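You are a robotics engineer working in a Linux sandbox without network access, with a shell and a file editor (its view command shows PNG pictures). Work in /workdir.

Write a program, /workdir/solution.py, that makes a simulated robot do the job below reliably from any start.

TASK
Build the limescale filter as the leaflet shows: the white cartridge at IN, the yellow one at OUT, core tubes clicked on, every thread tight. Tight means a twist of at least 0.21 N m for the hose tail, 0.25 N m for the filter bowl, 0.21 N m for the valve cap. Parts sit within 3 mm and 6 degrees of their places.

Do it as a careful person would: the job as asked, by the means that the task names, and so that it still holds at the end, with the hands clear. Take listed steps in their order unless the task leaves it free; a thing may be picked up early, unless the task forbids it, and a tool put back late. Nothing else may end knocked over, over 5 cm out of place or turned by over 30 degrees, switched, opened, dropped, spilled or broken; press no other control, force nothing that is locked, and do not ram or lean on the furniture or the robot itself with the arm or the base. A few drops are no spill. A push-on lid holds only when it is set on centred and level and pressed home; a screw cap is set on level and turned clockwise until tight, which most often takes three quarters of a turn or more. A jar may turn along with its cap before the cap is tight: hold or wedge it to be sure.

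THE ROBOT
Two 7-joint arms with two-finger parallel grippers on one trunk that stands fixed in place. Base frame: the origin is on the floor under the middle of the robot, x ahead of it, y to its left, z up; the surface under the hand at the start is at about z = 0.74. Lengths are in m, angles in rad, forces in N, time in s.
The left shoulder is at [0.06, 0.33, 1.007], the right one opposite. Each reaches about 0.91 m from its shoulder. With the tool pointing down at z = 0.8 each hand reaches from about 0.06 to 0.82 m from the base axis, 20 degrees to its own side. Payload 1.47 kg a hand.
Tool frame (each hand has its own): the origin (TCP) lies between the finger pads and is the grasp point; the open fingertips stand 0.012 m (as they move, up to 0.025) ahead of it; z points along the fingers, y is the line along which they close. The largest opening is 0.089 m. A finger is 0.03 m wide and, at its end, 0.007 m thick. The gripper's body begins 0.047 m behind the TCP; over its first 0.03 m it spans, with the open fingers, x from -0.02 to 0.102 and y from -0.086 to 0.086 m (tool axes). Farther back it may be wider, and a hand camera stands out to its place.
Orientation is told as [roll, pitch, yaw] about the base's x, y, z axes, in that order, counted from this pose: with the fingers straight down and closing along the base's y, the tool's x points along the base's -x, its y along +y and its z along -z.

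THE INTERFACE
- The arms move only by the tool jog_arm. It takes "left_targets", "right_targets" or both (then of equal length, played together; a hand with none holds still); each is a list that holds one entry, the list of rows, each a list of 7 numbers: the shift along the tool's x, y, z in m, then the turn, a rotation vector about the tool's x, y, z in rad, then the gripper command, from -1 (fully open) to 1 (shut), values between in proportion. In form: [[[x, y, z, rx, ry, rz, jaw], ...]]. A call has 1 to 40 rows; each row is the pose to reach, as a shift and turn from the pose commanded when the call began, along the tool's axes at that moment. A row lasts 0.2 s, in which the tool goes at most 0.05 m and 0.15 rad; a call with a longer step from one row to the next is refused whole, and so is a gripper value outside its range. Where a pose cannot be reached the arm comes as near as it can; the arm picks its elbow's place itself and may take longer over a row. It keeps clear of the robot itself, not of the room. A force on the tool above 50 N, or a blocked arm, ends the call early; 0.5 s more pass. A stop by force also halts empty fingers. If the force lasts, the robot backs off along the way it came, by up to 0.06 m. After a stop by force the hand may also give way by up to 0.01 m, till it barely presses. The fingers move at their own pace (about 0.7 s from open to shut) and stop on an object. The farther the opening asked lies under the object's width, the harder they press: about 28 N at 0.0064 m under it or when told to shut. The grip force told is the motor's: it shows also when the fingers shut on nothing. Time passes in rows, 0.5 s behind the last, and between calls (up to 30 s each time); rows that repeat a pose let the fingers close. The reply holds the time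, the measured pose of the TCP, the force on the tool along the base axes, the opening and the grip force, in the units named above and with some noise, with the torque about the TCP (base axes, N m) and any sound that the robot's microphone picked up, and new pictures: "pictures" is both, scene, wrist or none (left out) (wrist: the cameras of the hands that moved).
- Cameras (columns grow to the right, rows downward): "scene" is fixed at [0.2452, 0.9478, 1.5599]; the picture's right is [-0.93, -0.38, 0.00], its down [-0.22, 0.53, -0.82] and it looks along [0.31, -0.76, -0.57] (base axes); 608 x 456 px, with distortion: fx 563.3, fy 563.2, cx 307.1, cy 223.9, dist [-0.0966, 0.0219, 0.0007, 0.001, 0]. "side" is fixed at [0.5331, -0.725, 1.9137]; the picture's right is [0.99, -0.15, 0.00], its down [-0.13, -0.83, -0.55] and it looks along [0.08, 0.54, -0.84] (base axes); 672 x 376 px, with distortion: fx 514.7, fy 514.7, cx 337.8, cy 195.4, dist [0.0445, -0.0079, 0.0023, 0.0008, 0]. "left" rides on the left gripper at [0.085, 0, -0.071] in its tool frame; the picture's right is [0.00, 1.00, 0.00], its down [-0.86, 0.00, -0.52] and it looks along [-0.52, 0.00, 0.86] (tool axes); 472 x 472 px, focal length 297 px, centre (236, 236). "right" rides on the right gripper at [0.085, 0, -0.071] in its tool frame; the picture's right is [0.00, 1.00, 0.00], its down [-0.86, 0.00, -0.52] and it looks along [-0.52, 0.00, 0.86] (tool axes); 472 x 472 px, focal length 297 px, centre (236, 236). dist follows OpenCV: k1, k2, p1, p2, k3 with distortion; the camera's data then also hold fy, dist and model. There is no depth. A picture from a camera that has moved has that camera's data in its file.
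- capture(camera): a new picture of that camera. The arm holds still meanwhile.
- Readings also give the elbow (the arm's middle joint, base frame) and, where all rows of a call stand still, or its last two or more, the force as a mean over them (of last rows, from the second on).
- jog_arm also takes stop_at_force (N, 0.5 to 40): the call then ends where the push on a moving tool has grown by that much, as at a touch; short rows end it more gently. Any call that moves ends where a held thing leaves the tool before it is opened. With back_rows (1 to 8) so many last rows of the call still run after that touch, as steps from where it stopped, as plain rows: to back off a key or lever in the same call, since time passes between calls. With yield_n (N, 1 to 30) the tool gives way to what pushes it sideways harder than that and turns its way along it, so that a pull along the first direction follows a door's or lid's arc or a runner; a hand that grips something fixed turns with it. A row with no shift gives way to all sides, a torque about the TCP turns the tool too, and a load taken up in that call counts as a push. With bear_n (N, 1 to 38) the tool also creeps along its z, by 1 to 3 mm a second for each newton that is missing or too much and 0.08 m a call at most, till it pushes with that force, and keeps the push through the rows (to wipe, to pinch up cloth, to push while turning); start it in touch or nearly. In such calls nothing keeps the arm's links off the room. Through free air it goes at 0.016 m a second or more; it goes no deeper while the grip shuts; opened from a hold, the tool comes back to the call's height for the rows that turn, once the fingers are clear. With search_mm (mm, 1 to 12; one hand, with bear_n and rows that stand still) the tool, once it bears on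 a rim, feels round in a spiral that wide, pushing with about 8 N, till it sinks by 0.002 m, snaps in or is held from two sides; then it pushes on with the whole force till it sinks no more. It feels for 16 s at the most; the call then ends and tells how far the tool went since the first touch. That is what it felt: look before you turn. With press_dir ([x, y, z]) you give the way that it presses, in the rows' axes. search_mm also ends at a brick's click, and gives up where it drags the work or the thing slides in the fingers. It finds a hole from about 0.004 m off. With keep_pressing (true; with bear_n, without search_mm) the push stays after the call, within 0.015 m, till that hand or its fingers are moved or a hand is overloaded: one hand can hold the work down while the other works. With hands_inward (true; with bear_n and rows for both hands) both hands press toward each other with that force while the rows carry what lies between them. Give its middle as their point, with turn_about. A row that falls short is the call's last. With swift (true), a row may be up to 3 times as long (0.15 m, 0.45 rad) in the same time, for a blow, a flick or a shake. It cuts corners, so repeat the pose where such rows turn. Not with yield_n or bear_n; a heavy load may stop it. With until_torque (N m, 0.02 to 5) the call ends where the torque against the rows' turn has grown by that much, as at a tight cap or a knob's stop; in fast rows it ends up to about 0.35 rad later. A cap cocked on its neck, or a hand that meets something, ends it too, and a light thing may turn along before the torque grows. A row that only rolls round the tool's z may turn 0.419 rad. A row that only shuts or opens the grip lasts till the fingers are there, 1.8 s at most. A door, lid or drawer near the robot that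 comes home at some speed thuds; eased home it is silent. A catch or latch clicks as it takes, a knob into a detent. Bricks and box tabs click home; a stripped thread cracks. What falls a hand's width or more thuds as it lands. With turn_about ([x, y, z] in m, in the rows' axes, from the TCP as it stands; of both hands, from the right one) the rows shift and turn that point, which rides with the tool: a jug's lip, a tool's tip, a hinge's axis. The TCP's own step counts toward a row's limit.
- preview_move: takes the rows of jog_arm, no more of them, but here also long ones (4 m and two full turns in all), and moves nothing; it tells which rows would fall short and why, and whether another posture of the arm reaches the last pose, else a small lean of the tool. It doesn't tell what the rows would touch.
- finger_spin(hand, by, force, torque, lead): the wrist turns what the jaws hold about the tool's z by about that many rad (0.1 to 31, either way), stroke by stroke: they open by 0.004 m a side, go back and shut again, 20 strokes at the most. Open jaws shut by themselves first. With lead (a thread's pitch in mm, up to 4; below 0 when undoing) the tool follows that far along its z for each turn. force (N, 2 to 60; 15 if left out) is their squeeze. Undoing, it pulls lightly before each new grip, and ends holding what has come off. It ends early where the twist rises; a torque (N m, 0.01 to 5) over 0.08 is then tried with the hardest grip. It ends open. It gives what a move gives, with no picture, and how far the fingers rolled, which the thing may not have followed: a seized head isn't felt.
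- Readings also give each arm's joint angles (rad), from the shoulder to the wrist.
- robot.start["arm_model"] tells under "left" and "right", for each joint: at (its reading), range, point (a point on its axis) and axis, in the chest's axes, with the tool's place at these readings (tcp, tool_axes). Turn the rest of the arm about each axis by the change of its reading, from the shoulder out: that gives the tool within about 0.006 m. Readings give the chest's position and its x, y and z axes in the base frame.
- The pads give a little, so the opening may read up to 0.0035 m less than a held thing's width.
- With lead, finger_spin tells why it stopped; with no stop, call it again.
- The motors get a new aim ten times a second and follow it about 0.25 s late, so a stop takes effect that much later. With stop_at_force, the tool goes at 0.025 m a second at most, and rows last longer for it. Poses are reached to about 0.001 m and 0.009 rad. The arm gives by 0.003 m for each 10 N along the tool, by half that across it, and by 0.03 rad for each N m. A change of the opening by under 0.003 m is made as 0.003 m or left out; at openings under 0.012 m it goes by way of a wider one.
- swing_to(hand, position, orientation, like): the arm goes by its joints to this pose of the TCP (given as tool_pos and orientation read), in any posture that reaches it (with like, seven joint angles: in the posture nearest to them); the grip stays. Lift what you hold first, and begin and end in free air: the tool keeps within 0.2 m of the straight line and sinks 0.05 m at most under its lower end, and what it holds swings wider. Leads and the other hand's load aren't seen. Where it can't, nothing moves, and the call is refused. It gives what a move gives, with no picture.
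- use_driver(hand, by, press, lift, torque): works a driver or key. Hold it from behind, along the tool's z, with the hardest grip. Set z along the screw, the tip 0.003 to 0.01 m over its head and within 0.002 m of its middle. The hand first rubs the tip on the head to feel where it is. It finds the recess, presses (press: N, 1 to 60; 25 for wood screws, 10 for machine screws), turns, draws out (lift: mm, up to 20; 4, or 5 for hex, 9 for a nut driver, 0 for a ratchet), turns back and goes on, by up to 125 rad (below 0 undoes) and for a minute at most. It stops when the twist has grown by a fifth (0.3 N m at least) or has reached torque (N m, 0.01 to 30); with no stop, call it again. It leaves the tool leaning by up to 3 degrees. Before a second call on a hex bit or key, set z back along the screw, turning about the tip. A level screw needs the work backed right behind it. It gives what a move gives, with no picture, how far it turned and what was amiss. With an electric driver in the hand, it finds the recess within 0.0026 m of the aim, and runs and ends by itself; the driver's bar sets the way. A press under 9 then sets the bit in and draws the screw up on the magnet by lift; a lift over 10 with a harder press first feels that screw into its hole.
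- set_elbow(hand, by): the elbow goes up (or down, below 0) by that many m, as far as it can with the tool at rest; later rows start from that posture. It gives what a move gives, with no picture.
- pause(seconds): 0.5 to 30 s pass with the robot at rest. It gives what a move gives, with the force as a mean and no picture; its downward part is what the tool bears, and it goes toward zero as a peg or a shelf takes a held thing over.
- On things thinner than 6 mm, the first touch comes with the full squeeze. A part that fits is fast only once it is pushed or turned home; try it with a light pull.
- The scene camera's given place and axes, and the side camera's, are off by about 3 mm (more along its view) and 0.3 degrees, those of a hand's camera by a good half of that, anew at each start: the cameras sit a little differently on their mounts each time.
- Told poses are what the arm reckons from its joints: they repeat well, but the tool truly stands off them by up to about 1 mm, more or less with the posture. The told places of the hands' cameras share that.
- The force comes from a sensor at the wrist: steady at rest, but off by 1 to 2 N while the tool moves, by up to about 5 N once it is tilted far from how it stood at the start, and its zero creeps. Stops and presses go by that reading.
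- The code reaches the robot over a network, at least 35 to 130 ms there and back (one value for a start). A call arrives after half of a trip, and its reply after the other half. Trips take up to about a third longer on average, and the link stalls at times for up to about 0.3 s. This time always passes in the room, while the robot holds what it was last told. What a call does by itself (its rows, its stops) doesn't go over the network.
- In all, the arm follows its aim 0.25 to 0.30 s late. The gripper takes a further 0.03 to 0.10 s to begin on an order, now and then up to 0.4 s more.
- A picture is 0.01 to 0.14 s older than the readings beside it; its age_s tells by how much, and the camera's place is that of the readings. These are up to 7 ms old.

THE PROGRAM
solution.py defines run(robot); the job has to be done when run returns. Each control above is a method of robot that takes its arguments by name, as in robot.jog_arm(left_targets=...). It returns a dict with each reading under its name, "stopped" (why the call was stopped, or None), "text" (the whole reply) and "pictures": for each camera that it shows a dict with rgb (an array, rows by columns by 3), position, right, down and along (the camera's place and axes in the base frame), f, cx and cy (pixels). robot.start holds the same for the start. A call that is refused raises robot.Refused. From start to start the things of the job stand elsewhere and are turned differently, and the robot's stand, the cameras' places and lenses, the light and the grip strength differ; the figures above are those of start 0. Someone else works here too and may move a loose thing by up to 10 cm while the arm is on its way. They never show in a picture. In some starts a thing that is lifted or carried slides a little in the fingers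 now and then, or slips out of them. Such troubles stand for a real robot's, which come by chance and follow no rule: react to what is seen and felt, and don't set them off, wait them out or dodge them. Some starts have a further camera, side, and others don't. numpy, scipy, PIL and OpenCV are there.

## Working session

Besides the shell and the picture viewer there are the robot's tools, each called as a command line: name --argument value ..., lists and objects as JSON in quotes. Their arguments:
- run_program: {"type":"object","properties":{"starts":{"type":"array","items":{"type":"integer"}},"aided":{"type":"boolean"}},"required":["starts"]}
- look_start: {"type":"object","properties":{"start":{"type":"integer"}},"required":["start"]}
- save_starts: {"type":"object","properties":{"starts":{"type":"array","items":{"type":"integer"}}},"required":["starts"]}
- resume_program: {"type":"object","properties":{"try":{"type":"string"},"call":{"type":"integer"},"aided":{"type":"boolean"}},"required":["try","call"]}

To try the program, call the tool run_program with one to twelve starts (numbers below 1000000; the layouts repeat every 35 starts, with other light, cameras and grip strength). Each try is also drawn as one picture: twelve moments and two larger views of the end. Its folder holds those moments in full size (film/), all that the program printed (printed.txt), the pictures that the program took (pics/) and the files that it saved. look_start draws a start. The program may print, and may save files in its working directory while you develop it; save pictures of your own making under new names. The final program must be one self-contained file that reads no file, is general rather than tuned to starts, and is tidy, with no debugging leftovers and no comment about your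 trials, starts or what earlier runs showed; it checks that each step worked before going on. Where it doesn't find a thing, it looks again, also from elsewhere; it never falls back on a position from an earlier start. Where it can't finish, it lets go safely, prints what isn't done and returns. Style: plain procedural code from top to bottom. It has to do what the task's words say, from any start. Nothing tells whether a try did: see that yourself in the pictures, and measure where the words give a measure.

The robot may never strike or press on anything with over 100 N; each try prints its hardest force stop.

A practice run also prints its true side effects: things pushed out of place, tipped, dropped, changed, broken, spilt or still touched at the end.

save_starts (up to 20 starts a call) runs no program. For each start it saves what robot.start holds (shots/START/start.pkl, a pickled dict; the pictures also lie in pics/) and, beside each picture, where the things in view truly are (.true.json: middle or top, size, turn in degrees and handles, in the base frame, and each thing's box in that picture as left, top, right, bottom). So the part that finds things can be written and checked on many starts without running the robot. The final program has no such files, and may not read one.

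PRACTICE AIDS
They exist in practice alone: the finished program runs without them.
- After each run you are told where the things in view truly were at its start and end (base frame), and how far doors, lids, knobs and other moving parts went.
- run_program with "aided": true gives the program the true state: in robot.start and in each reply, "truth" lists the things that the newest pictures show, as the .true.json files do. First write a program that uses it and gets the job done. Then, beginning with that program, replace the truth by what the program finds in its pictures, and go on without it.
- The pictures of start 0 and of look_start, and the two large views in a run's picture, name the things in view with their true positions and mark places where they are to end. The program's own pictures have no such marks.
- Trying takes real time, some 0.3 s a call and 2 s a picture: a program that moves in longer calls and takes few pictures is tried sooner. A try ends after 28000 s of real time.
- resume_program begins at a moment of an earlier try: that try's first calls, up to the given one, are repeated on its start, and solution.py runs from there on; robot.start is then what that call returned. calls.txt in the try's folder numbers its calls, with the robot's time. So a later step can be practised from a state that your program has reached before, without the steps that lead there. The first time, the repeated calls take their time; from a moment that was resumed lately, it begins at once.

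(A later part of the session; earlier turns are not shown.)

```bash
cd /workdir; cat src/c_move.py
```

```text
# ---------------------------------------------------------------- moving the arms


def command(name, **arguments):
    try:
        now.reply = getattr(now.robot, name)(**arguments)
    except now.robot.Refused as refusal:
        raise Trouble(f'{name} was refused: {refusal}') from refusal
    now.clicked |= 'snap' in now.reply['text']
    return now.reply


def reading(hand, name):
    return np.array(now.reply[f'{hand}_{name}'], float)


def pose(hand):
    """The TCP's place and the tool's axes."""
    orientation = Rotation.from_euler('xyz', reading(hand, 'orientation'))
    return reading(hand, 'tool_pos'), orientation.as_matrix() @ FINGERS_DOWN


def shoulder(hand):
    return np.array([0.06, 0.33 * SIDE[hand], 1.007])


def bearing(hand, point):
    """The direction from the shoulder to the point, seen from above."""
    offset = point - shoulder(hand)
    return np.arctan2(offset[..., 1], offset[..., 0])


def tool_axes(yaw, lean=(0, 0)):
    """The tool with its fingers down, turned by yaw and then leant about a level axis."""
    return turn([*lean, 0]) @ turn(yaw * UP) @ FINGERS_DOWN


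def yaw_and_lean(axes):
    lean = unit(np.cross(axes[:, 2], UP)) * tilt_of(-axes[:, 2])
    level = turn(-lean) @ axes @ FINGERS_DOWN
    return np.arctan2(level[1, 0], level[0, 0]), lean[:2]


def winding(hand, point, yaw):
    """How far the last joint is wound from its stop, where the camera faces the shoulder."""
    return (SIDE[hand] * (yaw - bearing(hand, point))) % (2 * np.pi)


def wound(hand, point, amount):
    """The upright tool at this point with its last joint wound by that much."""
    return np.array(point, float), tool_axes(bearing(hand, np.array(point)) + SIDE[hand] * amount)


def wrist(hand, points, axes):
    """Where the forearm ends when the TCP is at these points."""
    flange = points - 0.247 * axes[:, 2]
    back = (shoulder(hand) - flange) * [1, 1, 0]
    return flange + 0.076 * unit(back - (back @ axes[:, 2])[..., None] * axes[:, 2])


def spare_reach(hand, points, axes=FINGERS_DOWN):
    return 0.649 - np.linalg.norm(wrist(hand, points, axes) - shoulder(hand), axis=-1)


def wrist_bend(hand, points, axes):
    """How far the fingers point inward of the forearm's line, from 1 down to 0, where the wrist may flip over."""
    arm = wrist(hand, points, axes) - shoulder(hand)
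    span, upper, lower = np.linalg.norm(arm, axis=-1), 0.298, 0.351
    slope = np.arcsin(-arm[..., 2] / span) - 0.22
    slope += np.arccos(np.clip((lower ** 2 + span ** 2 - upper ** 2) / (2 * lower * span), -1, 1))
    return -np.sin(slope) * (unit(arm * [1, 1, 0]) @ axes[:, 2]) - np.cos(slope) * axes[2, 2]


def rows_for(hand, poses):
    """The poses as shifts and turns from the tool's present pose, with the gripper's command."""
    (point, axes), rows, last = pose(hand), [], np.zeros(3)
    jaw = np.clip(1 - 2 * now.opening[hand] / WIDEST, -1, 1)
    for to_point, to_axes in poses:
        rotation = Rotation.from_matrix(axes.T @ to_axes).as_rotvec()
        last = min(rotation, rotation - 2 * np.pi * unit(rotation), key=lambda option: np.linalg.norm(option - last))
        rows.append(np.hstack([axes.T @ (to_point - point), last, jaw]).tolist())
    return rows


def jog(rows, **options):
    """Plays each hand's rows; tells whether the call was stopped early."""
    stopped = command('jog_arm', **{f'{hand}_targets': [rows[hand]] for hand in rows}, **options)['stopped']
    if stopped and 'left the tool' in stopped:
        raise Trouble('the part slipped out of the fingers')
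    return bool(stopped)


def between(start, goal, step=0.04, angle=0.125):
    """Poses on the straight line to the goal, a row apart."""
    rotation = Rotation.from_matrix(goal[1] @ start[1].T).as_rotvec()
    count = int(max(np.linalg.norm(goal[0] - start[0]) / step, np.linalg.norm(rotation) / angle)) + 1
    return [(start[0] + share * (goal[0] - start[0]), turn(share * rotation) @ start[1])
            for share in np.arange(1, count + 1) / count]


def follow(paths):
    """Takes each hand along its poses through free air."""
    for first in range(0, max(map(len, paths.values())), 22):
        last = min(first + 22, max(map(len, paths.values())))
        pieces = {hand: [path[min(row, len(path) - 1)] for row in range(first, last)] for hand, path in paths.items()}
        if jog({hand: rows_for(hand, piece) for hand, piece in pieces.items()}):
            raise ArmTrouble(f'the arm was stopped: {now.reply["stopped"]}')
        for hand, piece in pieces.items():
            if np.abs(rows_for(hand, piece[-1:])[0][:6] / np.repeat([0.006, 0.04], 3)).max() > 1:
                raise ArmTrouble(f'the {hand} hand did not get where it was sent')


def shift(hand, offset, step=0.04):
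    point, axes = pose(hand)
    follow({hand: between((point, axes), (point + offset, axes), step)})


def nudge(hand, error, tolerance):
    """Shifts the hand until the offset that error() gives is small on the level."""
    trace = [mm(error())]  #D
    for gain in 1, 0.7, 0.6, 0.5:
        if np.linalg.norm(error() * [1, 1, 0.3]) > tolerance:
            shift(hand, gain * error())
            trace.append(mm(error()))  #D
    log('   nudge', *trace) if len(trace) > 3 else None  #D


def feel(hand, offset, force):
    """Moves slowly by the offset; tells whether something stopped the hand."""
    point, axes = pose(hand)
    step = max(0.003, np.linalg.norm(offset) / 20)
    return jog({hand: rows_for(hand, between((point, axes), (point + offset, axes), step))}, stop_at_force=force)


def stay(hand, rows, **options):
    return jog({hand: rows_for(hand, [pose(hand)] * rows)}, **options)


def set_opening(hand, opening):
    """Moves the fingers; returns the gap that they come to."""
    now.opening[hand] = min(opening, WIDEST)
    stay(hand, 2)
    return float(reading(hand, 'finger_gap'))


def look(hand):
    picture = now.robot.capture(camera=hand)['pictures'][hand]
    return make_view(hand, picture, *pose(hand), float(reading(hand, 'finger_gap')))


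# ---------------------------------------------------------------- keeping clear


def skin(*sections):
    """Points on a solid through these rectangles (x from, to, y from, to, z), too close for a tube to pass between."""
    def spaced(start, end):
        return np.linspace(start, end, int(np.abs(np.subtract(end, start)).max() / 0.0126) + 2)

    layers = []
    for x0, x1, y0, y1, z in np.vstack([sections[0], *(spaced(*pair)[1:] for pair in zip(sections, sections[1:]))]):
        layer = box(spaced(x0, x1), spaced(y0, y1), [z])
        layers.append(layer[np.isin(layer[:, 0], (x0, x1)) | np.isin(layer[:, 1], (y0, y1))] if layers else layer)
    return np.vstack(layers)


@cache
def hand_points(gap):
    """Points all over the hand in the tool frame and the room that each needs under it; the fingertips come first."""
    tip, pad = tip_length(max(gap - 0.016, 0.018)), gap / 2
    tips = np.vstack([box([-0.0145, 0, 0.0145], [pad, pad + 0.007], [tip]),
                      box([-0.009, 0.009], [pad + 0.014], [tip - 0.010])])
    finger = skin(*[(-0.0145, 0.0145, pad, outer, z) for outer, z in (
        (pad + 0.007, tip - 0.011), (pad + 0.014, tip - 0.022), (pad + 0.021, tip - 0.038), (pad + 0.031, -0.04),
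        (max(pad + 0.042, 0.062), -0.06))])
    body = skin(*[(-half, half, -0.053, 0.053, z)
                  for half, z in ((0.022, -0.047), (0.031, -0.1), (0.0375, -0.125), (0.0375, -0.15))])
    motor = skin((-0.058, -0.03, -0.025, 0.025, -0.075), (-0.058, -0.03, -0.025, 0.025, -0.115))
    camera = skin((0.072, 0.104, -0.016, 0.016, -0.06), (0.072, 0.106, -0.016, 0.016, -0.085),
                  (0.03, 0.106, -0.016, 0.016, -0.095))
    flange = [np.column_stack([0.042 * spokes(22), np.full(22, z)]) for z in np.linspace(-0.175, -0.3, 11)]
    points = np.vstack([tips, tips * [1, -1, 1], finger, finger * [1, -1, 1], body, motor, camera, *flange])
    return points, np.where(np.arange(len(points)) < 2 * len(tips), 0.0012, 0.005)


def seated(kind, socket, head=None):
    """The part as it sits when it is fitted."""
    spot = spot_of(socket, now.head if head is None else head)
    return new_part(kind, spot + (FITTING[kind].seat + LENGTH[kind] / 2) * UP)


def surroundings(but=None):
    """The solids of the head and of all parts except one."""
    parts = [part for part in now.loose if part is not but] + [seated(*step) for step in now.fitted]
    return head_solids(now.head) + solids_of(parts)


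def height_map(but=None):
    """How high things rise over each cell of the grid."""
    heights = (now.floor + now.clutter).astype(np.float32)
    for solid in surroundings(but):
        top = np.zeros(GRID, np.float32)
        fill_grid(top, solid, float(solid[:, 2].max()))
        heights = np.maximum(heights, top)
    return heights


def clearance(heights, hand, points, axes, gap, load=None):
    """For each height map and the tool at each point: the least height of hand, wrist and load over what is below."""
    local, room = hand_points(round(gap, 3))
    if load is not None:
        local, room = np.vstack([local, load]), np.append(room, np.zeros(len(load)))
    joint = wrist(hand, points, axes)[..., None, :]
    forearm = joint + unit(shoulder(hand) - joint) * np.linspace(-0.03, 0.12, 6)[:, None]
    body = np.concatenate([points[..., None, :] + local @ axes.T - room[:, None] * UP,
                           *(forearm + offset for offset in box([-0.025, 0.025], [-0.025, 0.025], [-0.045]))], axis=-2)
    return (body[..., 2] - heights[(..., *cells_of(body))]).min(axis=-1)


def way(hand, start, goal):
    """Poses up, across and down to the goal, no higher than needed, without winding the wrist past its stop."""
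    (yaw, lean), (goal_yaw, goal_lean) = yaw_and_lean(start[1]), yaw_and_lean(goal[1])
    amount = winding(hand, start[0], yaw)
    amount += 2 * np.pi * np.round((reading(hand, 'joint angles')[6] + np.pi - amount) / (2 * np.pi))
    yaw, goal_yaw = (bearing(hand, point) + SIDE[hand] * value
                     for point, value in ((start[0], amount), (goal[0], winding(hand, goal[0], goal_yaw))))
    count = int(max(np.linalg.norm(goal[0] - start[0]) / 0.038,
                    np.hypot(goal_yaw - yaw, np.linalg.norm(goal_lean - lean)) / 0.115)) + 1
    poses = [(start[0] + share * (goal[0] - start[0]),
              tool_axes(yaw + share * (goal_yaw - yaw), lean + share * (goal_lean - lean)))
             for share in np.linspace(0, 1, 4 * count + 1)]
    heights = cv2.dilate(height_map(), disc(0.012))
    load = None if now.held[hand] is None else rims(now.held[hand]).reshape(-1, 3)
    gaps = float(reading(hand, 'finger_gap')), now.opening[hand] if load is None else 0.02
    needed = np.array([point[2] + max(0, 0.012 - min(clearance(heights, hand, point, axes, gap, load) for gap in gaps))
                       for point, axes in poses])
    if np.linalg.norm((goal[0] - start[0])[:2]) > 0.04:  # parts may have been moved, and a load may slide
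        highest = [point[2] + 3 * spare_reach(hand, point, axes) - 0.005 for point, axes in poses]
        needed = np.maximum(needed, np.minimum(highest, 0.865 if load is None else needed + 0.015))
    needed = ndimage.maximum_filter1d(needed, 9, mode='nearest')[::4]
    needed = np.minimum(np.maximum.accumulate(needed), np.maximum.accumulate(needed[::-1])[::-1])
    corners = [start] + [(np.append(point[:2], z), axes) for (point, axes), z in zip(poses[::4], needed)] + [goal]
    return [step for before, after in zip(corners, corners[1:]) for step in between(before, after, 0.045, 0.14)
            if np.abs(after[0] - before[0]).max() + np.abs(after[1] - before[1]).max() > 1e-4] or [goal]


def aloft(hand, heading):
    """A high pose in this direction from the shoulder, at which the upper arm leans a little forward."""
    return wound(hand, shoulder(hand) + 0.55 * direction(heading, np.pi / 2), 1.0)


def swing(hand, heading):
    """Swings the arm by its joints to its natural posture, high up in this direction; with a load it may refuse."""
    point, axes = aloft(hand, heading)
    before = reading(hand, 'joint angles')  #D
    with suppress(Trouble):
        command('swing_to', hand=hand, position=point.tolist(), orientation=[0.0, 0.0, float(yaw_and_lean(axes)[0])],
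                like=[-SIDE[hand] * float(heading), 0.3, 0, 1.6, 0, 1.25, 1.0 - np.pi])
    log('   swing', hand, before.round(2), reading(hand, 'joint angles').round(2), extra(now.reply))  #D


def lift(hand, height):
    """Raises the hand to this height, as far as the arm will go."""
    point, axes = pose(hand)
    if point[2] < height - 0.01:
        jog({hand: rows_for(hand, between((point, axes), (np.append(point[:2], height), axes), 0.025))})


def straighten(hand):
    """Frees the arm from any posture."""
    for _ in range(3):
        lift(hand, 0.97)
    swing(hand, bearing(hand, pose(hand)[0]))


def mend_posture(hand):
    """Undoes a flipped wrist, and raises an elbow that is askew before it winds the shoulder up by half a turn."""
    _, lean, twist, _, roll, bend, _ = reading(hand, 'joint angles')
    if bend < 0 and abs(roll) > np.pi / 2:
        straighten(hand)
    elif lean < 0.2 and 0.65 < abs(twist) < 1.7:
        before = reading(hand, 'joint angles')  #D
        command('set_elbow', hand=hand, by=0.1)
        log('   elbow', hand, before.round(2), reading(hand, 'joint angles').round(2))  #D


def park(hand, unwind=False):
    """Takes the hand to its side, where its arm can swing back to a natural posture."""
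    heading = 0.35 * SIDE[hand]
    if np.linalg.norm(pose(hand)[0] - aloft(hand, heading)[0]) > 0.02:
        mend_posture(hand)
        follow({hand: way(hand, pose(hand), aloft(hand, heading))})
    if unwind or abs(reading(hand, 'joint angles')[2]) > 1.5:
        swing(hand, heading)


def limber_up(hand):
    """Gives the arm a posture from which it can go anywhere."""
    if abs(reading(hand, 'joint angles')[2]) >= 1.7 and not now.held[hand]:
        park(hand)
    mend_posture(hand)


def make_way_for(hand):
    park('left' if hand == 'right' else 'right')
    limber_up(hand)


def travel(hand, goal):
    make_way_for(hand)
    follow({hand: way(hand, pose(hand), goal)})


def preview(hand, goals):
    """What the arm says to the usual way to the first pose, and from there to the others."""
    path = way(hand, pose(hand), goals[0])
    poses = path[::-(len(path) // 14 + 1)][::-1] + goals[1:]
    try:
        return now.robot.preview_move(**{f'{hand}_targets': [rows_for(hand, poses)]})['text']
    except now.robot.Refused:
        return 'it would fall short'


def reachable(hand, goals):
    """Whether the arm gets to these poses, if need be after unwinding its shoulder."""
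    make_way_for(hand)
    answer = preview(hand, goals)
    if 'joint 1' in answer and abs(reading(hand, 'joint angles')[2]) > 0.4 and not now.held[hand]:
        park(hand, unwind=True)
        answer = preview(hand, goals)
    return 'fall short' not in answer
```

```bash
cd /workdir; cat src/d_plan.py src/e_look.py
```

```text
# ---------------------------------------------------------------- choosing grips and places


def grip_width(kind):
    return 0.0108 if kind == 'gasket' else 2 * FITTING[kind].grip[0]


def open_width(kind):
    return grip_width(kind) + (0.012 if kind == 'gasket' else 0.016)


def by_ends(held):
    return abs(held.axis[1]) > 0.9


def widths(held):
    """The fingers' gap when they hold a part like this (tool frame), and when they are open around it."""
    if by_ends(held):
        return LENGTH[held.kind], min(LENGTH[held.kind] + 0.016, WIDEST)
    return grip_width(held.kind), open_width(held.kind)


def up_in_tool(slant):
    """A direction in the tool frame that slants from the fingers' line toward the camera."""
    return np.array([np.sin(slant), 0, -np.cos(slant)])


def ways_down(part):
    """How a part held like this (tool frame) can be set down, the best first.

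    Each is a merit, the tool's slant, and how far the hand then stays above the part's lowest point.
    """
    slant = np.arctan2(part.axis[0], -part.axis[2])
    local, room = hand_points(round(widths(part)[1], 3))
    options = [(3 - 4 * left, slant - np.sign(slant) * left)
               for left in np.arange(0, min(FITTING[part.kind].rights_itself, abs(slant)) + 1e-6, 0.07)]
    options = [(-4, 0.0)] if by_ends(part) else options + [(0, slant - np.copysign(np.pi / 2, slant))]
    return [(merit - 0.3 * abs(lean), lean,
             (local @ up_in_tool(lean) - room).min() - (rims(part) @ up_in_tool(lean)).min())
            for merit, lean in options if -1.06 < -lean < 1.06]


def way_down(held):
    """The tool's slant at which the held part is best set down, and whether the part then stands."""
    _, lean, _ = max(ways_down(held), key=lambda option: option[0] + 1000 * min(option[2], 0))
    return lean, up_in_tool(lean) @ held.axis > 0.7


def straight_hold(kind):
    """The part in the tool frame when it is held upright in the usual way; a gasket is held by its wall."""
    middle = tip_length(grip_width(kind)) + FITTING[kind].tips - LENGTH[kind] / 2
    return new_part(kind, [0, 0.0226 * (kind == 'gasket'), middle], -UP)


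@cache
def holds(kind, straight):
    """Ways to hold a part, by its slant in the fingers: its axis, its middles (tool frame) and their merits.

    A part that lies too close along something to be taken by its sides can be taken by its ends.
    """
    tip, usual = tip_length(grip_width(kind)), straight_hold(kind).middle
    if kind == 'gasket':
        return [(-UP, np.array([usual, usual * [1, -1, 1]]), np.full(2, 3.0))]
    if straight:
        return [(-UP, usual[None], np.array([3.0]))]
    _, low, high = FITTING[kind].grip
    deepest = tip_length(max(LENGTH[kind], 0.018)) + 0.002 - RADIUS[kind]
    ends = box([0, -0.005, 0.005, -0.01, 0.01], [0], [0, 0.003])
    found = [(np.array([0.0, side, 0.0]), ends + [0, 0, deepest], -4 - np.abs(ends) @ [50, 0, 300]) for side in (1, -1)]
    middles = box(np.arange(-40, 41), [0], np.arange(-50, 40)) / 1000 + [0, 0, tip]
    for slant in np.radians(np.arange(-172.5, 180.1, 7.5)):
        axis = up_in_tool(slant)
        spine = middles[:, None] + (np.linspace(low, high, 31)[:, None] - LENGTH[kind] / 2) * axis
        on_pad = (np.abs(spine[..., 0]) < 0.0135) & (spine[..., 2] < tip - 0.001) & (spine[..., 2] > tip - 0.033)
        contact = on_pad.mean(axis=1) * (high - low)
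        centred = new_part(kind, [0, 0, 0], axis)
        merits = np.full(len(middles), -np.inf)
        for merit, lean, room in ways_down(centred):
            merits = np.maximum(merits, np.where(room - middles @ up_in_tool(lean) > 0.0005, merit, -np.inf))
        depth = np.minimum(tip - spine[..., 2], 0.0145 - np.abs(spine[..., 0])).max(axis=1)
        merits += 1.5 * ramp(contact / min(high - low, 0.022), 0, 0.8) + ramp(depth, 0, 0.007)
        merits -= 8 * np.linalg.norm(middles - [0, 0, tip - 0.012], axis=1)
        good = (contact > min(0.2 * (high - low), 0.007)) & (middles[:, 2] + rims(centred)[..., 2].min() > -0.03)
        good &= np.isfinite(merits)
        if good.any():
            order = np.flatnonzero(good)[np.argsort(-merits[good])]
            found.append((axis, middles[order], merits[order]))
    return found


def ease_of(hand, points, axes, gap, maps, rise):
    """How well the hand does at these points for room, reach and its wrist: 0 at best, minus infinity if not at all."""
    clear = clearance(maps, hand, points, axes, gap) > 0
    reach = np.minimum(spare_reach(hand, points, axes), spare_reach(hand, points + rise * UP, axes))
    amount = np.abs(winding(hand, points, yaw_and_lean(axes)[0]) - np.pi)
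    possible, crowding = clear[0] & (reach > 0.001) & (amount < 2.55), (~clear).sum(axis=0)
    return np.where(possible, -0.4 * crowding - ramp(reach, 0.03, 0) - 0.6 * ramp(amount, 2.0, 2.6)
                    - ramp(reach, 0.3, 0.45) - 2 * ramp(wrist_bend(hand, points, axes), 0.6, 0.1), -np.inf)


def clearance_maps(but=None):
    """Height maps widened by the least margin, and by more comfortable ones."""
    heights = height_map(but)
    return np.array([cv2.dilate(heights, disc(margin)) for margin in (0.002, 0.006, 0.012, 0.02)])


def approach(part, axes):
    """The offset from a grip to where the fingers are clear above the part, square to their closing line."""
    heading = unit(UP - axes[2, 1] * axes[:, 1])
    return heading * (np.ptp(rims(part) @ heading) * 0.65 + 0.025)


def grips(part, hands, straight):
    """Ways for these hands to take the part, the best first: merit, hand, pose, and the part in the tool frame."""
    maps, found = clearance_maps(part) - 0.001 * (part.kind == 'gasket'), []
    for (axis, middles, merits), spoke in product(holds(part.kind, straight), spokes(32) @ across(part.axis)):
        square = [1, 0, 0] if axis[1] else [0, 1, 0]
        axes = (np.column_stack([part.axis, spoke, np.cross(part.axis, spoke)])
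                @ np.array([axis, square, np.cross(axis, square)]))
        lean, closing, gap = tilt_of(-axes[:, 2]), axes[:, 1], widths(new_part(part.kind, middles[0], axis))[1]
        if lean > 1.06 or abs(closing[2]) > 0.6:
            continue
        points = part.middle - middles @ axes.T
        ends = points[:, None] + hand_points(round(gap, 3))[0][:16] @ axes.T
        free = np.flatnonzero((ends[..., 2] - maps[0][cells_of(ends)]).min(axis=1) > 0.0012)
        chosen = free[np.unique(np.geomspace(1, len(free), 10).astype(int)) - 1] if len(free) else free
        for hand in hands if len(chosen) else ():
            back = approach(part, axes)
            merit = merits[chosen] + ease_of(hand, points[chosen], axes, gap, maps, back[2] + 0.025)
            for share in 0.3, 0.6, 1:
                merit[clearance(maps[0], hand, points[chosen] + share * back, axes, gap) < 0] = -np.inf
            best = merit.argmax()
            sight = np.linspace(part.middle, points[chosen[best]] + back + axes @ CAMERA, 16)[2:]
            hidden = (sight[:, 2] < maps[0][cells_of(sight)]).any()
            drawback = 0.5 * lean + 2 * abs(closing[2]) + 1.5 * hidden
            drawback += 2 * closing[0] ** 2 * (part.kind == 'gasket')  # along its sticks, the fingers rest on both
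            if np.isfinite(merit[best]):
                found.append((merit[best] - drawback, hand, (points[chosen[best]], axes),
                              new_part(part.kind, middles[chosen[best]], axis)))
    return sorted(found, key=lambda grip: -grip[0])


def hands_for(kind, socket, head):
    """The hands that reach the socket with this part from straight above, or else the one that comes nearest."""
    reach = {hand: reach_to(hand, kind, socket, head) for hand in SIDE}
    return [hand for hand in SIDE if reach[hand] > 0.003 or reach[hand] == max(reach.values())]


def reach_to(hand, kind, socket, head):
    fitting = FITTING[kind]
    return spare_reach(hand, spot_of(socket, head) + (max(fitting.gates[0], 0.82) + fitting.tips + 0.044) * UP)


def places(hand, users):
    """Where and how the held part can be set down on the bare table for one of the users, the best first."""
    held, maps = now.held[hand], clearance_maps()
    lean, standing = way_down(held)
    up = up_in_tool(lean)
    room = ndimage.distance_transform_edt((now.bare > 0) & (maps[0] < TABLE + 0.001)) * CELL
    room = room[::8, ::8] - (RADIUS[held.kind] if standing else np.hypot(RADIUS[held.kind], LENGTH[held.kind] / 2))
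    spots = CORNER + 8 * CELL * np.argwhere(room > 0.012)
    spots = np.column_stack([spots, np.full(len(spots), TABLE + held.middle @ up - (rims(held) @ up).min())])
    above = spots + 0.12 * UP
    merits = (2 * ramp(room[room > 0.012], 0.01, 0.055) - 2 * ramp(spots[:, 0], 0.40, 0.32)
              + ramp(now.inland[cells_of(spots)], 0.04, 0.14)
              + 0.5 * (np.minimum(*[spare_reach(user, above) for user in SIDE]) > 0.02)
              + 5 * (np.max([spare_reach(user, above) for user in users], axis=0) > 0.02)
              - np.linalg.norm(spots - pose(hand)[0], axis=1))
    found = []
    for yaw in np.arange(16) * np.pi / 8:
        axes = tool_axes(yaw) @ turn([0, lean, 0])
        points = spots - axes @ held.middle
        merit = merits + ease_of(hand, points + 0.003 * UP, axes, widths(held)[1], maps, 0.06)
        if not standing:  # across the arm's line and at a new spot it is likeliest to be stood up next time
            merit -= 1.5 * np.abs(unit(spots - shoulder(hand)) @ axes @ held.axis)
            merit -= ramp(np.linalg.norm((spots - pose(hand)[0])[:, :2], axis=1), 0.1, 0.05)
        found += [(merit[best], (points[best], axes)) for best in np.argsort(-merit)[:2] if np.isfinite(merit[best])]
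    return [goal for _, goal in sorted(found, key=lambda place: -place[0])]


def descent(held, socket, axes):
    """The poses by which a hand, turned like this, brings the part that it holds down on the socket.

    A gasket's free side is dipped behind the neck first and drawn against it; then the held side swings down.
    """
    _, _, radius, _, rim = SOCKET[socket]
    if held.kind != 'gasket':
        point, fitting = seated(held.kind, socket).middle - axes @ held.middle, FITTING[held.kind]
        return [(point + (fitting.gates[0] + 0.012 - fitting.seat) * UP, axes), (point, axes)]
    level = turn(np.cross(axes @ held.axis, UP)) @ axes
    free = unit(level @ (held.middle * [1, 1, 0]) * [1, 1, 0])
    edge, poses = foot_of(held) + BORES['gasket'][0] * free @ level, []
    for tilt, out, depth in (0.22, 0.007, -0.008), (0.22, 0.007, 0.004), (0.22, -0.0025, 0.004), (0.11, -0.0025, 0.004):
        axes = turn(tilt * np.cross(UP, free)) @ level
        poses.append((spot_of(socket, now.head) + (radius + out) * free + (rim - depth) * UP - axes @ edge, axes))
    return poses


def hover(hand, held, socket):
    """Takes the hand over the socket, turned so that it can go down there; returns how it is turned.

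    As far as the arm's reach allows, it stays higher by as much as the part may have slid in the fingers.
    At the very end of that reach it leans by a degree or so.
    """
    maps, gap = clearance_maps(), grip_width(held.kind) + 0.01
    inward = unit(np.cross(spot_of(socket, now.head) - shoulder(hand), UP))[:2]
    for lean in 0, 0.015, 0.03:
        found = []
        for yaw in np.arange(32) * np.pi / 16:
            first, *_, (point, axes) = descent(held, socket, tool_axes(yaw, lean * inward))
            merit = min(ease_of(hand, *first, gap, maps, 0.007),
                        ease_of(hand, point + (0.006 if held.kind == 'gasket' else 0.001) * UP, axes, gap, maps, 0))
            roll = abs(winding(hand, first[0], yaw) - np.pi - reading(hand, 'joint angles')[6])
            found += [(merit - 0.05 * roll, yaw)] * bool(np.isfinite(merit))
        for _, yaw in sorted(found, reverse=True)[:8]:
            (point, axes), *lower = descent(held, socket, tool_axes(yaw, lean * inward))
            point = point + np.clip(2 * spare_reach(hand, point, axes) - 0.02, 0, LENGTH[held.kind] / 7) * UP
            if reachable(hand, [(point, axes), *lower]):
                log('   lean', lean, mm(spare_reach(hand, point, axes))) if lean else None  #D
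                travel(hand, (point, axes))
                return tool_axes(yaw)
    raise Trouble(f'the {hand} hand has no way to the {socket}')


# ---------------------------------------------------------------- knowing where things are


def sweep(amount):
    """Pictures of the whole table by both hands at once, wound by about that much; no sweep is quite like the last."""
    views, offset = [], 0.03 * (now.sweeps % 3)
    now.sweeps += 1
    for x, y in (0.45, 0.125), (0.45, 0.365), (0.68, 0.365), (0.66, 0.125):
        for hand in SIDE:
            limber_up(hand)
        goals = {hand: wound(hand, [x - offset, 0.05 + SIDE[hand] * y, 1.0], amount + 12 * offset) for hand in SIDE}
        follow({hand: way(hand, pose(hand), goals[hand]) for hand in SIDE})
        views += [look(hand) for hand in SIDE]
    return views


def views_around(hand, place, height):
    """Pictures of the place from three sides."""
    offset = place[:2] - shoulder(hand)[:2]
    spot = np.append(shoulder(hand)[:2] + offset * min(1, 0.675 / np.linalg.norm(offset)), height)
    views = []
    for amount in (0.4, 1.9, 3.4)[::1 if reading(hand, 'joint angles')[6] < -1 else -1]:
        if reachable(hand, [wound(hand, spot, amount)]):
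            travel(hand, wound(hand, spot, amount))
            views.append(look(hand))
    return views


def nearest_hand(place):
    return min(SIDE, key=lambda hand: np.linalg.norm(place[:2] - shoulder(hand)[:2]))


def find_head():
    """Finds the head and fits each hand's camera on it; returns the pictures taken."""
    now.opening = dict.fromkeys(SIDE, WIDEST)
    views = sweep(LOOKING_OUT)
    head = search_head(views)
    if head is None:
        raise Trouble('the head is not in view')
    for hand in SIDE:
        views += views_around(hand, head, 0.93 if not now.fitted else 0.96)
        hide(views, solids_of(seated(*step, head) for step in now.fitted if step[0] != 'gasket'))
        head, share = fit_mount(head, [view for view in views if view.hand == hand])
        log('mount', hand, head.round(4), round(share, 2), (now.mount_error[hand] * 1000).round(1), 'sag', mm(now.sag))  #D
        if share < 0.4:
            raise Trouble('the head is not where it seemed to be')
    now.origin = now.origin + (head - now.head) * [1, 1, 0]
    now.head, now.head_known = head, True
    return views


def missing_kinds():
    """The parts that are neither fitted, nor held, nor known to stand anywhere."""
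    kinds = [kind for kind, socket in STEPS if (kind, socket) not in now.fitted]
    for part in now.loose + [held for held in now.held.values() if held]:
        kinds.remove(part.kind)
    return kinds


def confirm(part, fallen):
    """Corrects the part's pose from close pictures; tells whether they show it."""
    views = views_around(nearest_hand(part.middle), part.middle, 0.95)
    hide(views, surroundings(part))
    guesses = [resting_pose(part.kind, part.middle, views, 16)]
    if fallen:
        hide(views, look_alikes(part.kind) + surroundings(part)[len(head_solids(now.head)):])
        guesses.append(fallen_pose(part.kind, part.middle, views))
    seen, merit = max(((seen, merit - doubt(seen)) for seen, merit in guesses), key=lambda guess: guess[1])
    log('   confirm', describe(part), '->', describe(seen), round(merit, 2), len(views))  #D
    if merit > 0.7:
        part.middle, part.axis = seen.middle, seen.axis
    return merit > 0.7


def add_parts(views, least, fallen):
    """Adds the missing parts that the pictures show; a doubtful one is first looked at from close by."""
    refuted = []
    for _ in range(4):
        known = now.loose + now.phantoms + refuted + [seated(*step) for step in now.fitted]
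        found = search_parts(missing_kinds(), views, known, least, fallen)
        now.loose += found
        log('found', ' '.join(describe(part) for part in found), 'missing', missing_kinds())  #D
        doubted = [part for part in found if not part.sure and not confirm(part, fallen)]
        now.loose = [part for part in now.loose if not any(part is other for other in doubted)]
        refuted += doubted
        if not doubted:
            return


def drop_moved(views):
    """Forgets the parts that the pictures no longer show in their places."""
    for part in now.loose:
        hide(views, look_alikes(part.kind) + surroundings(part)[len(head_solids(now.head)):])
        near = views_of(part, views, 3)
        seen, merit = sharpen(part, near)
        if len(near) > 1 and (merit < 0.6 or np.linalg.norm(seen.middle - part.middle) > 0.004):
            log('   moved', describe(part), describe(seen), round(merit, 2), len(near))  #D
            now.loose = [other for other in now.loose if other is not part]


def survey():
    """Finds the head, the parts and the free table."""
    now.loose, now.first_views = [], []
    views = find_head()
    map_ground(views[:8], [])
    add_parts(views, least=0.55, fallen=False)
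    map_ground(views[:8], surroundings())
    hide(views, surroundings())
    now.first_views = [] if missing_kinds() else views


def find_missing():
    """Looks for lost parts: around the place where one was last seen, then all over the table."""
    views, place, now.lost_at = [], now.lost_at, None
    if missing_kinds() and place is not None:
        views = views_around(nearest_hand(place), place, 0.97)
        drop_moved(views)
        add_parts(views, least=0.75, fallen=True)
    for amount, least in (LOOKING_OUT, 0.75), (LOOKING_BACK, 0.55):
        if missing_kinds():
            views += sweep(amount)
            drop_moved(views)
            add_parts(views, least, fallen=True)
    if missing_kinds():
        now.first_views = []


def lose(part):
    """Marks the part as one that has to be looked for."""
    now.loose = [other for other in now.loose if other is not part]
    now.lost_at = part.middle


def forget(part, why):
    lose(part)
    raise Trouble(f'the {part.kind} {why}')


def shows_outline(view, part):
    """Whether the picture has edges where the part should have them, as it does even where glare hides its colour."""
    return fit_part(part, [view], [0.002, 0.002, 0.001], [0.05] * 3)[1] > 0.5


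def check_neighbours(view, place, but=None):
    """Makes sure that the parts near the place still are where they were."""
    for part in now.loose:
        if part is not but and np.linalg.norm((part.middle - place)[:2]) < 0.13:
            hide([view], surroundings(part))
            value, share = likeness(scan([part], [view], 6)[0], [view])
            log('   near', part.kind, round(value, 2), round(share, 2)) if value < 0.35 and share > 0.5 else None  #D
            if share > 0.7 and value < 0.12 and not shows_outline(view, part):
                forget(part, 'has been moved')
    hide([view], [])


def see_again(part, view):
    """Corrects the part's pose from a close picture; tells whether it has hardly changed."""
    distance = np.linalg.norm(part.middle - view.eye)
    others = surroundings(part)[2:]
    hide([view], [solid for solid in others if np.linalg.norm(solid.mean(axis=0) - view.eye) < distance])
    if likeness(part, [view])[1] < 0.2:
        log('   hidden', describe(part))  #D
        return True
    starts = [new_part(part.kind, part.middle + [x, y, 0], part.axis) for x, y in 0.004 * spokes(6)]
    seen, merit = max((sharpen(start, [view]) for start in [part, scan([part], [view], 10)[0], *starts]),
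                      key=lambda guess: guess[1])
    log('   again', describe(part), '->', describe(seen), round(merit, 2)); overlay(view, [part, seen])  #D
    if merit < 0.45 and not shows_outline(view, seen):
        forget(part, 'is not where it was')
    same = np.linalg.norm(seen.middle - part.middle) < 0.005 and seen.axis @ part.axis > 0.985
    part.middle, part.axis = seen.middle, seen.axis
    return same


def pieces_of(part):
    """The part as convex solids; a gasket's hole is left open."""
    if part.kind != 'gasket':
        return solids_of([part])
    outer = rims(part).reshape(2, -1, 3)
    wall = np.concatenate([outer, part.middle + 0.79 * (outer - part.middle)])
    return list(np.concatenate([wall, np.roll(wall, 1, axis=1)]).transpose(1, 0, 2))


def see_head(view, socket):
    """Corrects the head's place from a close picture, most exactly at this socket; small corrections are likelier."""
    parts = now.loose + [seated(*step) for step in now.fitted if step[0] != 'gasket']
    hide([view], solids_of(parts) + (pieces_of(held_part(view.hand)) if now.held[view.hand] else []))
    near, far, spot = (5, 4, 3, 2, 1.5), (16, 12, 8, 6, 4, 3, 2, 1.5), spot_of(socket, now.head)
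    guesses = [fit_head(now.head, [view], 0.002, near), fit_head(now.head, [view], 0.006, far)]
    whole = max(share for _, share in guesses)  #D
    if max(share for _, share in guesses) < 0.25:
        now.head_known = False
        log('   head share', whole); overlay(view, [], guesses[0][0])  #D
        raise Trouble('the head is not where it was')
    guesses += [fit_head(now.head + [x, y, 0], [view], 0.002, near, socket) for x, y in [(0, 0), *0.003 * spokes(6)]]
    guesses = [fit_head(head, [view], 0.001, (2, 1.5), socket) for head, _ in guesses]
    now.head = guesses[np.argmax([share - 0.2 * ramp(np.linalg.norm(spot_of(socket, head) - spot), 0, 0.004)
                                  for head, share in guesses])][0]
    log('   head', round(whole, 2), mm(spot_of(socket, now.head) - spot), [round(share, 2) for head, share in guesses if head is now.head], round(max(share for _, share in guesses), 2), 'yaw %.4f' % now.head[2])  #D
    overlay(view, [held_part(view.hand)] if now.held[view.hand] else [], now.head)  #D


def held_part(hand):
    """The part in the hand, in the base frame."""
    (point, axes), held = pose(hand), now.held[hand]
    return new_part(held.kind, point + axes @ held.middle, axes @ held.axis)


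def hold_as(hand, part):
    point, axes = pose(hand)
    now.held[hand] = new_part(part.kind, (part.middle - point) @ axes, part.axis @ axes)


def see_gasket(view):
    """Corrects the held gasket's pose: the grip may shift it, and tilt it about the wall by which it is held."""
    view.free[:-22] = 1
    part, axes = held_part(view.hand), pose(view.hand)[1]
    lever = axes[:, 1] * now.held[view.hand].middle[1]
    starts = [new_part('gasket', part.middle + tilt @ lever - lever, tilt @ part.axis)
              for tilt in map(turn, np.linspace(-0.15, 0.15, 7)[:, None] * axes[:, 0])]
    seen, share = max((fit_part(start, [view], [0.0015, 0.001, 0.0007], [0.03, 0.02, 0.002], frame=axes)
                       for start in starts), key=lambda guess: guess[1] + likeness(guess[0], [view])[0])
    if share > 0.4:
        hold_as(view.hand, seen)
    log('   held', mm(now.held[view.hand].middle), mm((seen.middle - part.middle) @ axes), now.held[view.hand].axis.round(3), round(share, 2)); overlay(view, [seen])  #D


def see_slide(view):
    """Follows the held part if it has slid or turned in the fingers; a long one may swing far out between the pads."""
    view.free[:-22] = 1
    part, (point, axes), guesses = held_part(view.hand), pose(view.hand), []
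    pad = point + 0.012 * axes[:, 2]
    for slide, angle in product(np.arange(5) * 0.003, np.arange(-4, 5) * 0.22 if LENGTH[part.kind] > 0.06 else [0]):
        tilt, swung = turn(angle * axes[:, 1]), angle != 0
        start = new_part(part.kind, pad + tilt @ (part.middle - slide * UP - pad), tilt @ part.axis)
        seen, share = fit_part(start, [view], [0.003 if swung else 0.0002, 0.0005, 0.002],
                               [0.003, 0.06 if swung else 0.03, 0.003], frame=axes)
        guesses.append((share + likeness(seen, [view])[0] - (0.3 if swung else 0.1 * (slide > 0)), seen))
    _, seen = max(guesses, key=lambda guess: guess[0])
    log('   slide', mm((seen.middle - part.middle) @ axes), (seen.axis @ axes).round(3), round(_, 2))  #D
    if np.linalg.norm(seen.middle - part.middle) > 0.0025 or seen.axis @ part.axis < np.cos(0.05):
        hold_as(view.hand, seen)


def shows_seated(view, kind, socket):
    """Whether the picture shows the part in its seat."""
    hide([view], head_solids(now.head)[2:] if kind == 'gasket' else [])
    part = seated(kind, socket)
    seen, share = fit_part(part, [view], [0.0005, 0.0005, 0.002], [0.005] * 3)
    log('   seated', kind, mm(seen.middle - part.middle), round(share, 2), np.round(likeness(seen, [view]), 2)); overlay(view, [seen])  #D
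    return share + likeness(seen, [view])[0] > (1.27 if kind == 'gasket' else 0.7)
```

```bash
cd /workdir; sed -n 1,290p src/f_job.py
```

```text
# ---------------------------------------------------------------- taking and putting down


def upright(part):
    return tilt_of(part.axis) < 0.06


def best_grip(part, hands, straight):
    """The best grip that the arm can reach, or None."""
    options = grips(part, hands, straight)
    if part.kind in EITHER_WAY_UP and tilt_of(part.axis) > 0.7:
        part.axis = -part.axis
        options = sorted(options + grips(part, hands, straight), key=lambda grip: -grip[0])
    for blocked_point, blocked_axes in now.blocked:
        options = [grip for grip in options if np.linalg.norm(grip[2][0] - blocked_point) > 0.015
                   or np.abs(np.diag(grip[2][1].T @ blocked_axes)).min() < 0.92]
    if part is now.last_put:  # it is not to be laid down over and over
        options = [grip for grip in options if way_down(grip[3])[1]][:5] + options
    for _, hand, (point, axes), held in options[:8]:
        if reachable(hand, [(point + approach(part, axes), axes), (point, axes)]):
            part.axis = axes @ held.axis
            log('grip', describe(part), hand, 'merit %.2f' % _, mm(point), np.round(np.hstack(yaw_and_lean(axes)), 2), mm(held.middle), held.axis.round(2))  #D
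            return hand, (point, axes), held
    return None


def feel_floor(hand, part):
    """Brings the fingertips down on what a flat part lies on, which also tells its exact height."""
    before = pose(hand)[0]  #D
    tips = tip_length(now.opening[hand])
    if feel(hand, (foot_of(part)[2] - 0.002 + tips - pose(hand)[0][2]) * UP, 4):
        log('   floor', mm(pose(hand)[0] - before), mm(pose(hand)[0][2] - tips - foot_of(part)[2]), reading(hand, 'contact_force'))  #D
        part.middle[2] = pose(hand)[0][2] - tips + LENGTH[part.kind] / 2
    else:
        log('   no floor', mm(pose(hand)[0][2] - tips - foot_of(part)[2]), reading(hand, 'contact_force'))  #D
        shift(hand, (foot_of(part)[2] + tips - pose(hand)[0][2]) * UP)


def take(part, hands, straight):
    """Takes the part with one of these hands; returns that hand, or None if none has a way."""
    for _ in range(3):
        grip = best_grip(part, hands, straight)
        if grip is None:
            return None
        hand, (point, axes), held = grip
        width, now.opening[hand] = widths(held)
        travel(hand, (point + approach(part, axes), axes))
        view = look(hand)
        now.blocked.append((point, axes))  # after a trouble, the next try is made from another side
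        check_neighbours(view, part.middle, part)
        if see_again(part, view):
            break
        now.blocked.pop()
    else:
        forget(part, 'does not keep its place')
    change = np.cross(axes @ held.axis, part.axis)
    axes = axes if straight else turn(change * (1 if abs(part.axis[2]) > 0.7 else UP)) @ axes
    point, back = part.middle - axes @ held.middle, approach(part, axes)
    follow({hand: between(pose(hand), (point + back, axes))})
    if feel(hand, point - pose(hand)[0], 5) and np.linalg.norm(point - pose(hand)[0]) > 0.002:
        shift(hand, back)
        forget(part, 'was met too early')
    nudge(hand, lambda: point - pose(hand)[0], 0.0007)
    if part.kind == 'gasket' and upright(part):
        feel_floor(hand, part)
    gap = set_opening(hand, 0)
    log('   closed', gap, mm((pose(hand)[0] - point) @ axes))  #D
    if abs(gap + 0.001 - width) > 0.004:
        set_opening(hand, widths(held)[1])
        shift(hand, back)
        now.phantoms += [part] * (gap < 0.003)
        forget(part, 'was not between the fingers')
    now.loose, now.blocked = [other for other in now.loose if other is not part], []
    hold_as(hand, part)
    now.held[hand].middle[1] = held.middle[1]
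    if part.kind == 'gasket':
        see_gasket(look(hand))
    shift(hand, back)
    return hand


def ease_off(hand):
    """Takes the push off after pressing."""
    stay(hand, 7, bear_n=1)


def release(hand, opening):
    now.held[hand] = None
    set_opening(hand, opening)


def put_down(hand, users):
    """Sets the held part on the bare table, upright if it can, in reach of one of the users."""
    goal = next(((point, axes) for point, axes in places(hand, users)[:8]
                 if reachable(hand, [(point + 0.02 * UP, axes), (point, axes)])), None)
    if goal is None:
        raise Trouble(f'there is no room for the {now.held[hand].kind}')
    log('put', mm(goal[0]), np.round(np.hstack(yaw_and_lean(goal[1])), 2))  #D
    travel(hand, (goal[0] + 0.02 * UP, goal[1]))
    feel(hand, -0.035 * UP, 3)
    part, as_planned = held_part(hand), abs(pose(hand)[0][2] - goal[0][2]) < 0.007
    log('   touched', bool(now.reply['stopped']), mm(pose(hand)[0] - goal[0]))  #D
    release(hand, widths(now.held[hand])[1])
    part = resting(part.kind, *((foot_of(part), UP) if part.axis[2] > 0.7 else (part.middle, part.axis * [1, 1, 0])))
    now.loose, now.last_put = now.loose + [part], part
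    shift(hand, approach(part, goal[1]))
    if not as_planned:
        forget(part, 'was not held as it seemed')
    see_again(part, look(hand))


def take_anyhow(part):
    return upright(part) and take(part, list(SIDE), True) or take(part, list(SIDE), False)


def move_to_table(part, users):
    """Stands the part up on the bare table; if the head or a neighbour is in the way, that is moved first."""
    hand = take_anyhow(part) or slide_head_from(part) and take_anyhow(part)
    if hand:
        return put_down(hand, users)
    for neighbour in sorted(now.loose, key=lambda other: np.linalg.norm(other.middle - part.middle))[1:4]:
        hand = np.linalg.norm(neighbour.middle - part.middle) < 0.15 and take_anyhow(neighbour)
        if hand:
            return put_down(hand, list(SIDE))
    now.blocked = []
    forget(part, 'cannot be reached')


def fetch(kind, socket):
    """Gets a part of this kind straight into a hand that reaches the socket; returns that hand."""
    side = np.sign(spot_of(socket, now.head)[1] - now.head[1])
    for _ in range(6):
        users, parts = hands_for(kind, socket, now.head), [part for part in now.loose if part.kind == kind]
        if not parts:
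            raise Trouble(f'no {kind} was found')
        part = max(parts, key=lambda part: side * part.middle[1])
        hand = upright(part) and take(part, users, True)
        if hand:
            return hand
        move_to_table(part, users)
        bring_head_near()
    raise Trouble(f'the {kind} could not be stood up')


# ---------------------------------------------------------------- getting ready


def stand_bowls_up():
    """A lying bowl rolls at the least touch of the mat; the one nearest to the table's edge comes first."""
    for _ in range(6):
        lying = [part for part in now.loose if part.kind == 'bowl' and not upright(part)]
        if not lying:
            return
        move_to_table(min(lying, key=lambda part: now.inland[cells_of(part.middle)]), list(SIDE))


def pulled():
    """How far the head has been slid from where it was found."""
    return now.head * [1, 1, 0] - now.origin


def least_reach(head):
    return min(max(reach_to(hand, kind, socket, head) for hand in SIDE)
               for kind, socket in STEPS if (kind, socket) not in now.done)


def in_the_way(offset):
    """The parts that the head would meet if it were shifted by this offset."""
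    swept = np.zeros(GRID, np.uint8)
    fill_grid(swept, np.vstack([head_solids(now.head)[0], head_solids(now.head + offset)[0]]), 1)
    swept = cv2.dilate(swept, disc(0.006))
    return [part for part in now.loose if swept[cells_of(rims(part))].any()]


def head_grips():
    """Ways to take the head by a socket, the best first; the one in the middle pulls it straightest."""
    maps, found = clearance_maps(), []
    taken = [socket for kind, socket in now.fitted if kind not in ('valve', 'strainer')]
    bare = [socket for socket in SOCKET if socket not in taken]
    for hand, socket, amount, lean in product(SIDE, bare, np.arange(1, 12) * np.pi / 6, (0, 0.08, 0.16, 0.24)):
        spot = spot_of(socket, now.head) + (BLOCK + 0.003 + 0.0145 * lean) * UP
        axes = wound(hand, spot, amount)[1]
        axes = axes @ turn([0, lean * np.sign(axes[:, 0] @ (spot - shoulder(hand))), 0])
        point = spot - axes[:, 2] * tip_length(2 * SOCKET[socket][2])
        merit = ease_of(hand, point, axes, 2 * SOCKET[socket][2] + 0.014, maps, 0.05)
        if np.isfinite(merit):
            found.append((merit - 3 * lean - 50 * abs(SOCKET[socket][0]), hand, socket, (point, axes)))
    return [grip[1:] for grip in sorted(found, key=lambda grip: -grip[0])]


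def pull_head(offset):
    """Slides the head over the mat by one of its sockets."""
    grip = next(((hand, socket, (point, axes)) for hand, socket, (point, axes) in head_grips()[:12]
                 if reachable(hand, [(point + 0.04 * UP, axes), (point, axes)])), None)
    if grip is None:
        raise Trouble('the head is out of reach')
    hand, socket, (point, axes) = grip
    width, point = 2 * SOCKET[socket][2], point - spot_of(socket, now.head)
    now.opening[hand] = width + 0.014
    travel(hand, (spot_of(socket, now.head) + point + 0.04 * UP, axes))
    view = look(hand)
    check_neighbours(view, now.head)
    see_head(view, socket)
    shift(hand, spot_of(socket, now.head) + point + 0.025 * UP - pose(hand)[0])
    if not feel(hand, -0.025 * UP, 5) and abs(set_opening(hand, 0) + 0.001 - width) < 0.004:
        start = pose(hand)[0]
        feel(hand, offset + 0.0025 * unit(offset), 12)  # the arm gives a little
        log('pulled', hand, socket, np.round(np.hstack(yaw_and_lean(axes)), 2), mm(offset), mm(pose(hand)[0] - start), now.reply['stopped'], reading(hand, 'contact_force'))  #D
        now.head = now.head + (pose(hand)[0] - start) * [1, 1, 0]
    set_opening(hand, width + 0.014)
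    shift(hand, 0.05 * UP)
    see_head(look(hand), socket)


def slide_head_from(part):
    """Slides the head a little away from a part that has fallen close beside it; tells whether it did."""
    beside = ((part.middle - now.head * [1, 1, 0]) @ turn(now.head[2] * UP))[:2]
    beside = np.append(beside - np.clip(beside, BLOCK_SIDES[::2], BLOCK_SIDES[1::2]), 0)
    offset = on_head(-0.02 * unit(beside), now.head * UP)
    if (0.01 < np.linalg.norm(beside) < 0.05 and np.linalg.norm(pulled() + offset) < MOST_PULL and head_grips()
            and all(other is part for other in in_the_way(offset))):
        pull_head(offset)
        return True
    return False


def bring_head_near():
    """Pulls the head a few centimetres nearer if a socket is at the end of both hands' straight reach."""
    for _ in range(5):
        reach = least_reach(now.head)
        log('   reach', mm(reach), mm(pulled())) if reach < 0.01 else None  #D
        if reach > (0.001 if now.fitted else 0.007):
            return
        goals = box(np.arange(-0.044, 0, 0.002), np.arange(-0.03, 0.031, 0.003), [0])
        offsets = sorted(goals[np.linalg.norm(goals, axis=1) < MOST_PULL] - pulled(),
                         key=lambda offset: 0.05 * np.linalg.norm(offset) - min(least_reach(now.head + offset), 0.011))
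        offset = min(offsets[:12], key=lambda offset: len(in_the_way(offset)))
        if least_reach(now.head + offset) < reach + 0.003 or not head_grips():
            return
        if in_the_way(offset):
            move_to_table(in_the_way(offset)[0], list(SIDE))
        else:
            pull_head(offset)


# ---------------------------------------------------------------- fitting a part


def foot_height(hand):
    return foot_of(held_part(hand))[2]


def off_by(hand, socket, height):
    """From the held part's foot to this height over the socket."""
    return spot_of(socket, now.head) + height * UP - foot_of(held_part(hand))


def is_in(hand, gate, stop):
    """Whether the held part is nearer to its stop than to the rim before it."""
    return foot_height(hand) < stop + min(0.55 * (gate - stop), 0.003)


def holds_fast(hand):
    """Gives the held part a light pull; tells whether it resists, as on a thread that has caught."""
    shift(hand, 0.004 * UP)
    stay(hand, 2)
    log('   pull', reading(hand, 'contact_force'))  #D
    if reading(hand, 'contact_force')[2] > -3.5:
        return False
    shift(hand, -0.004 * UP)
    return True


def enter(hand, socket, gate, stop):
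    """Tries to get the held part past a rim: by sight, then by a steady push, then by feeling round."""
    nudge(hand, lambda: off_by(hand, socket, gate + 0.0035), 0.0003)
    for rows, search in (0, {}), (6, {}), (2, {'search_mm': 3}):
        if rows:
            stay(hand, rows, bear_n=8, **search)
            log('   search' if search else '   pushed', extra(now.reply)[:70], mm(off_by(hand, socket, stop)), reading(hand, 'contact_force'))  #D
            ease_off(hand)
        before = off_by(hand, socket, gate)  #D
        offset = off_by(hand, socket, stop - 0.003)
        feel(hand, min(offset[2], -0.001) * UP if rows else offset, 4)
        log('   lower', 'gate', gate, mm(before), mm(off_by(hand, socket, stop)), bool(now.reply['stopped']), reading(hand, 'contact_force'), reading(hand, 'torque'))  #D
        if is_in(hand, gate, stop):
            now.head = now.head - off_by(hand, socket, stop) * [0.7, 0.7, 0] * bool(search)  # a search drags the head
            return
```

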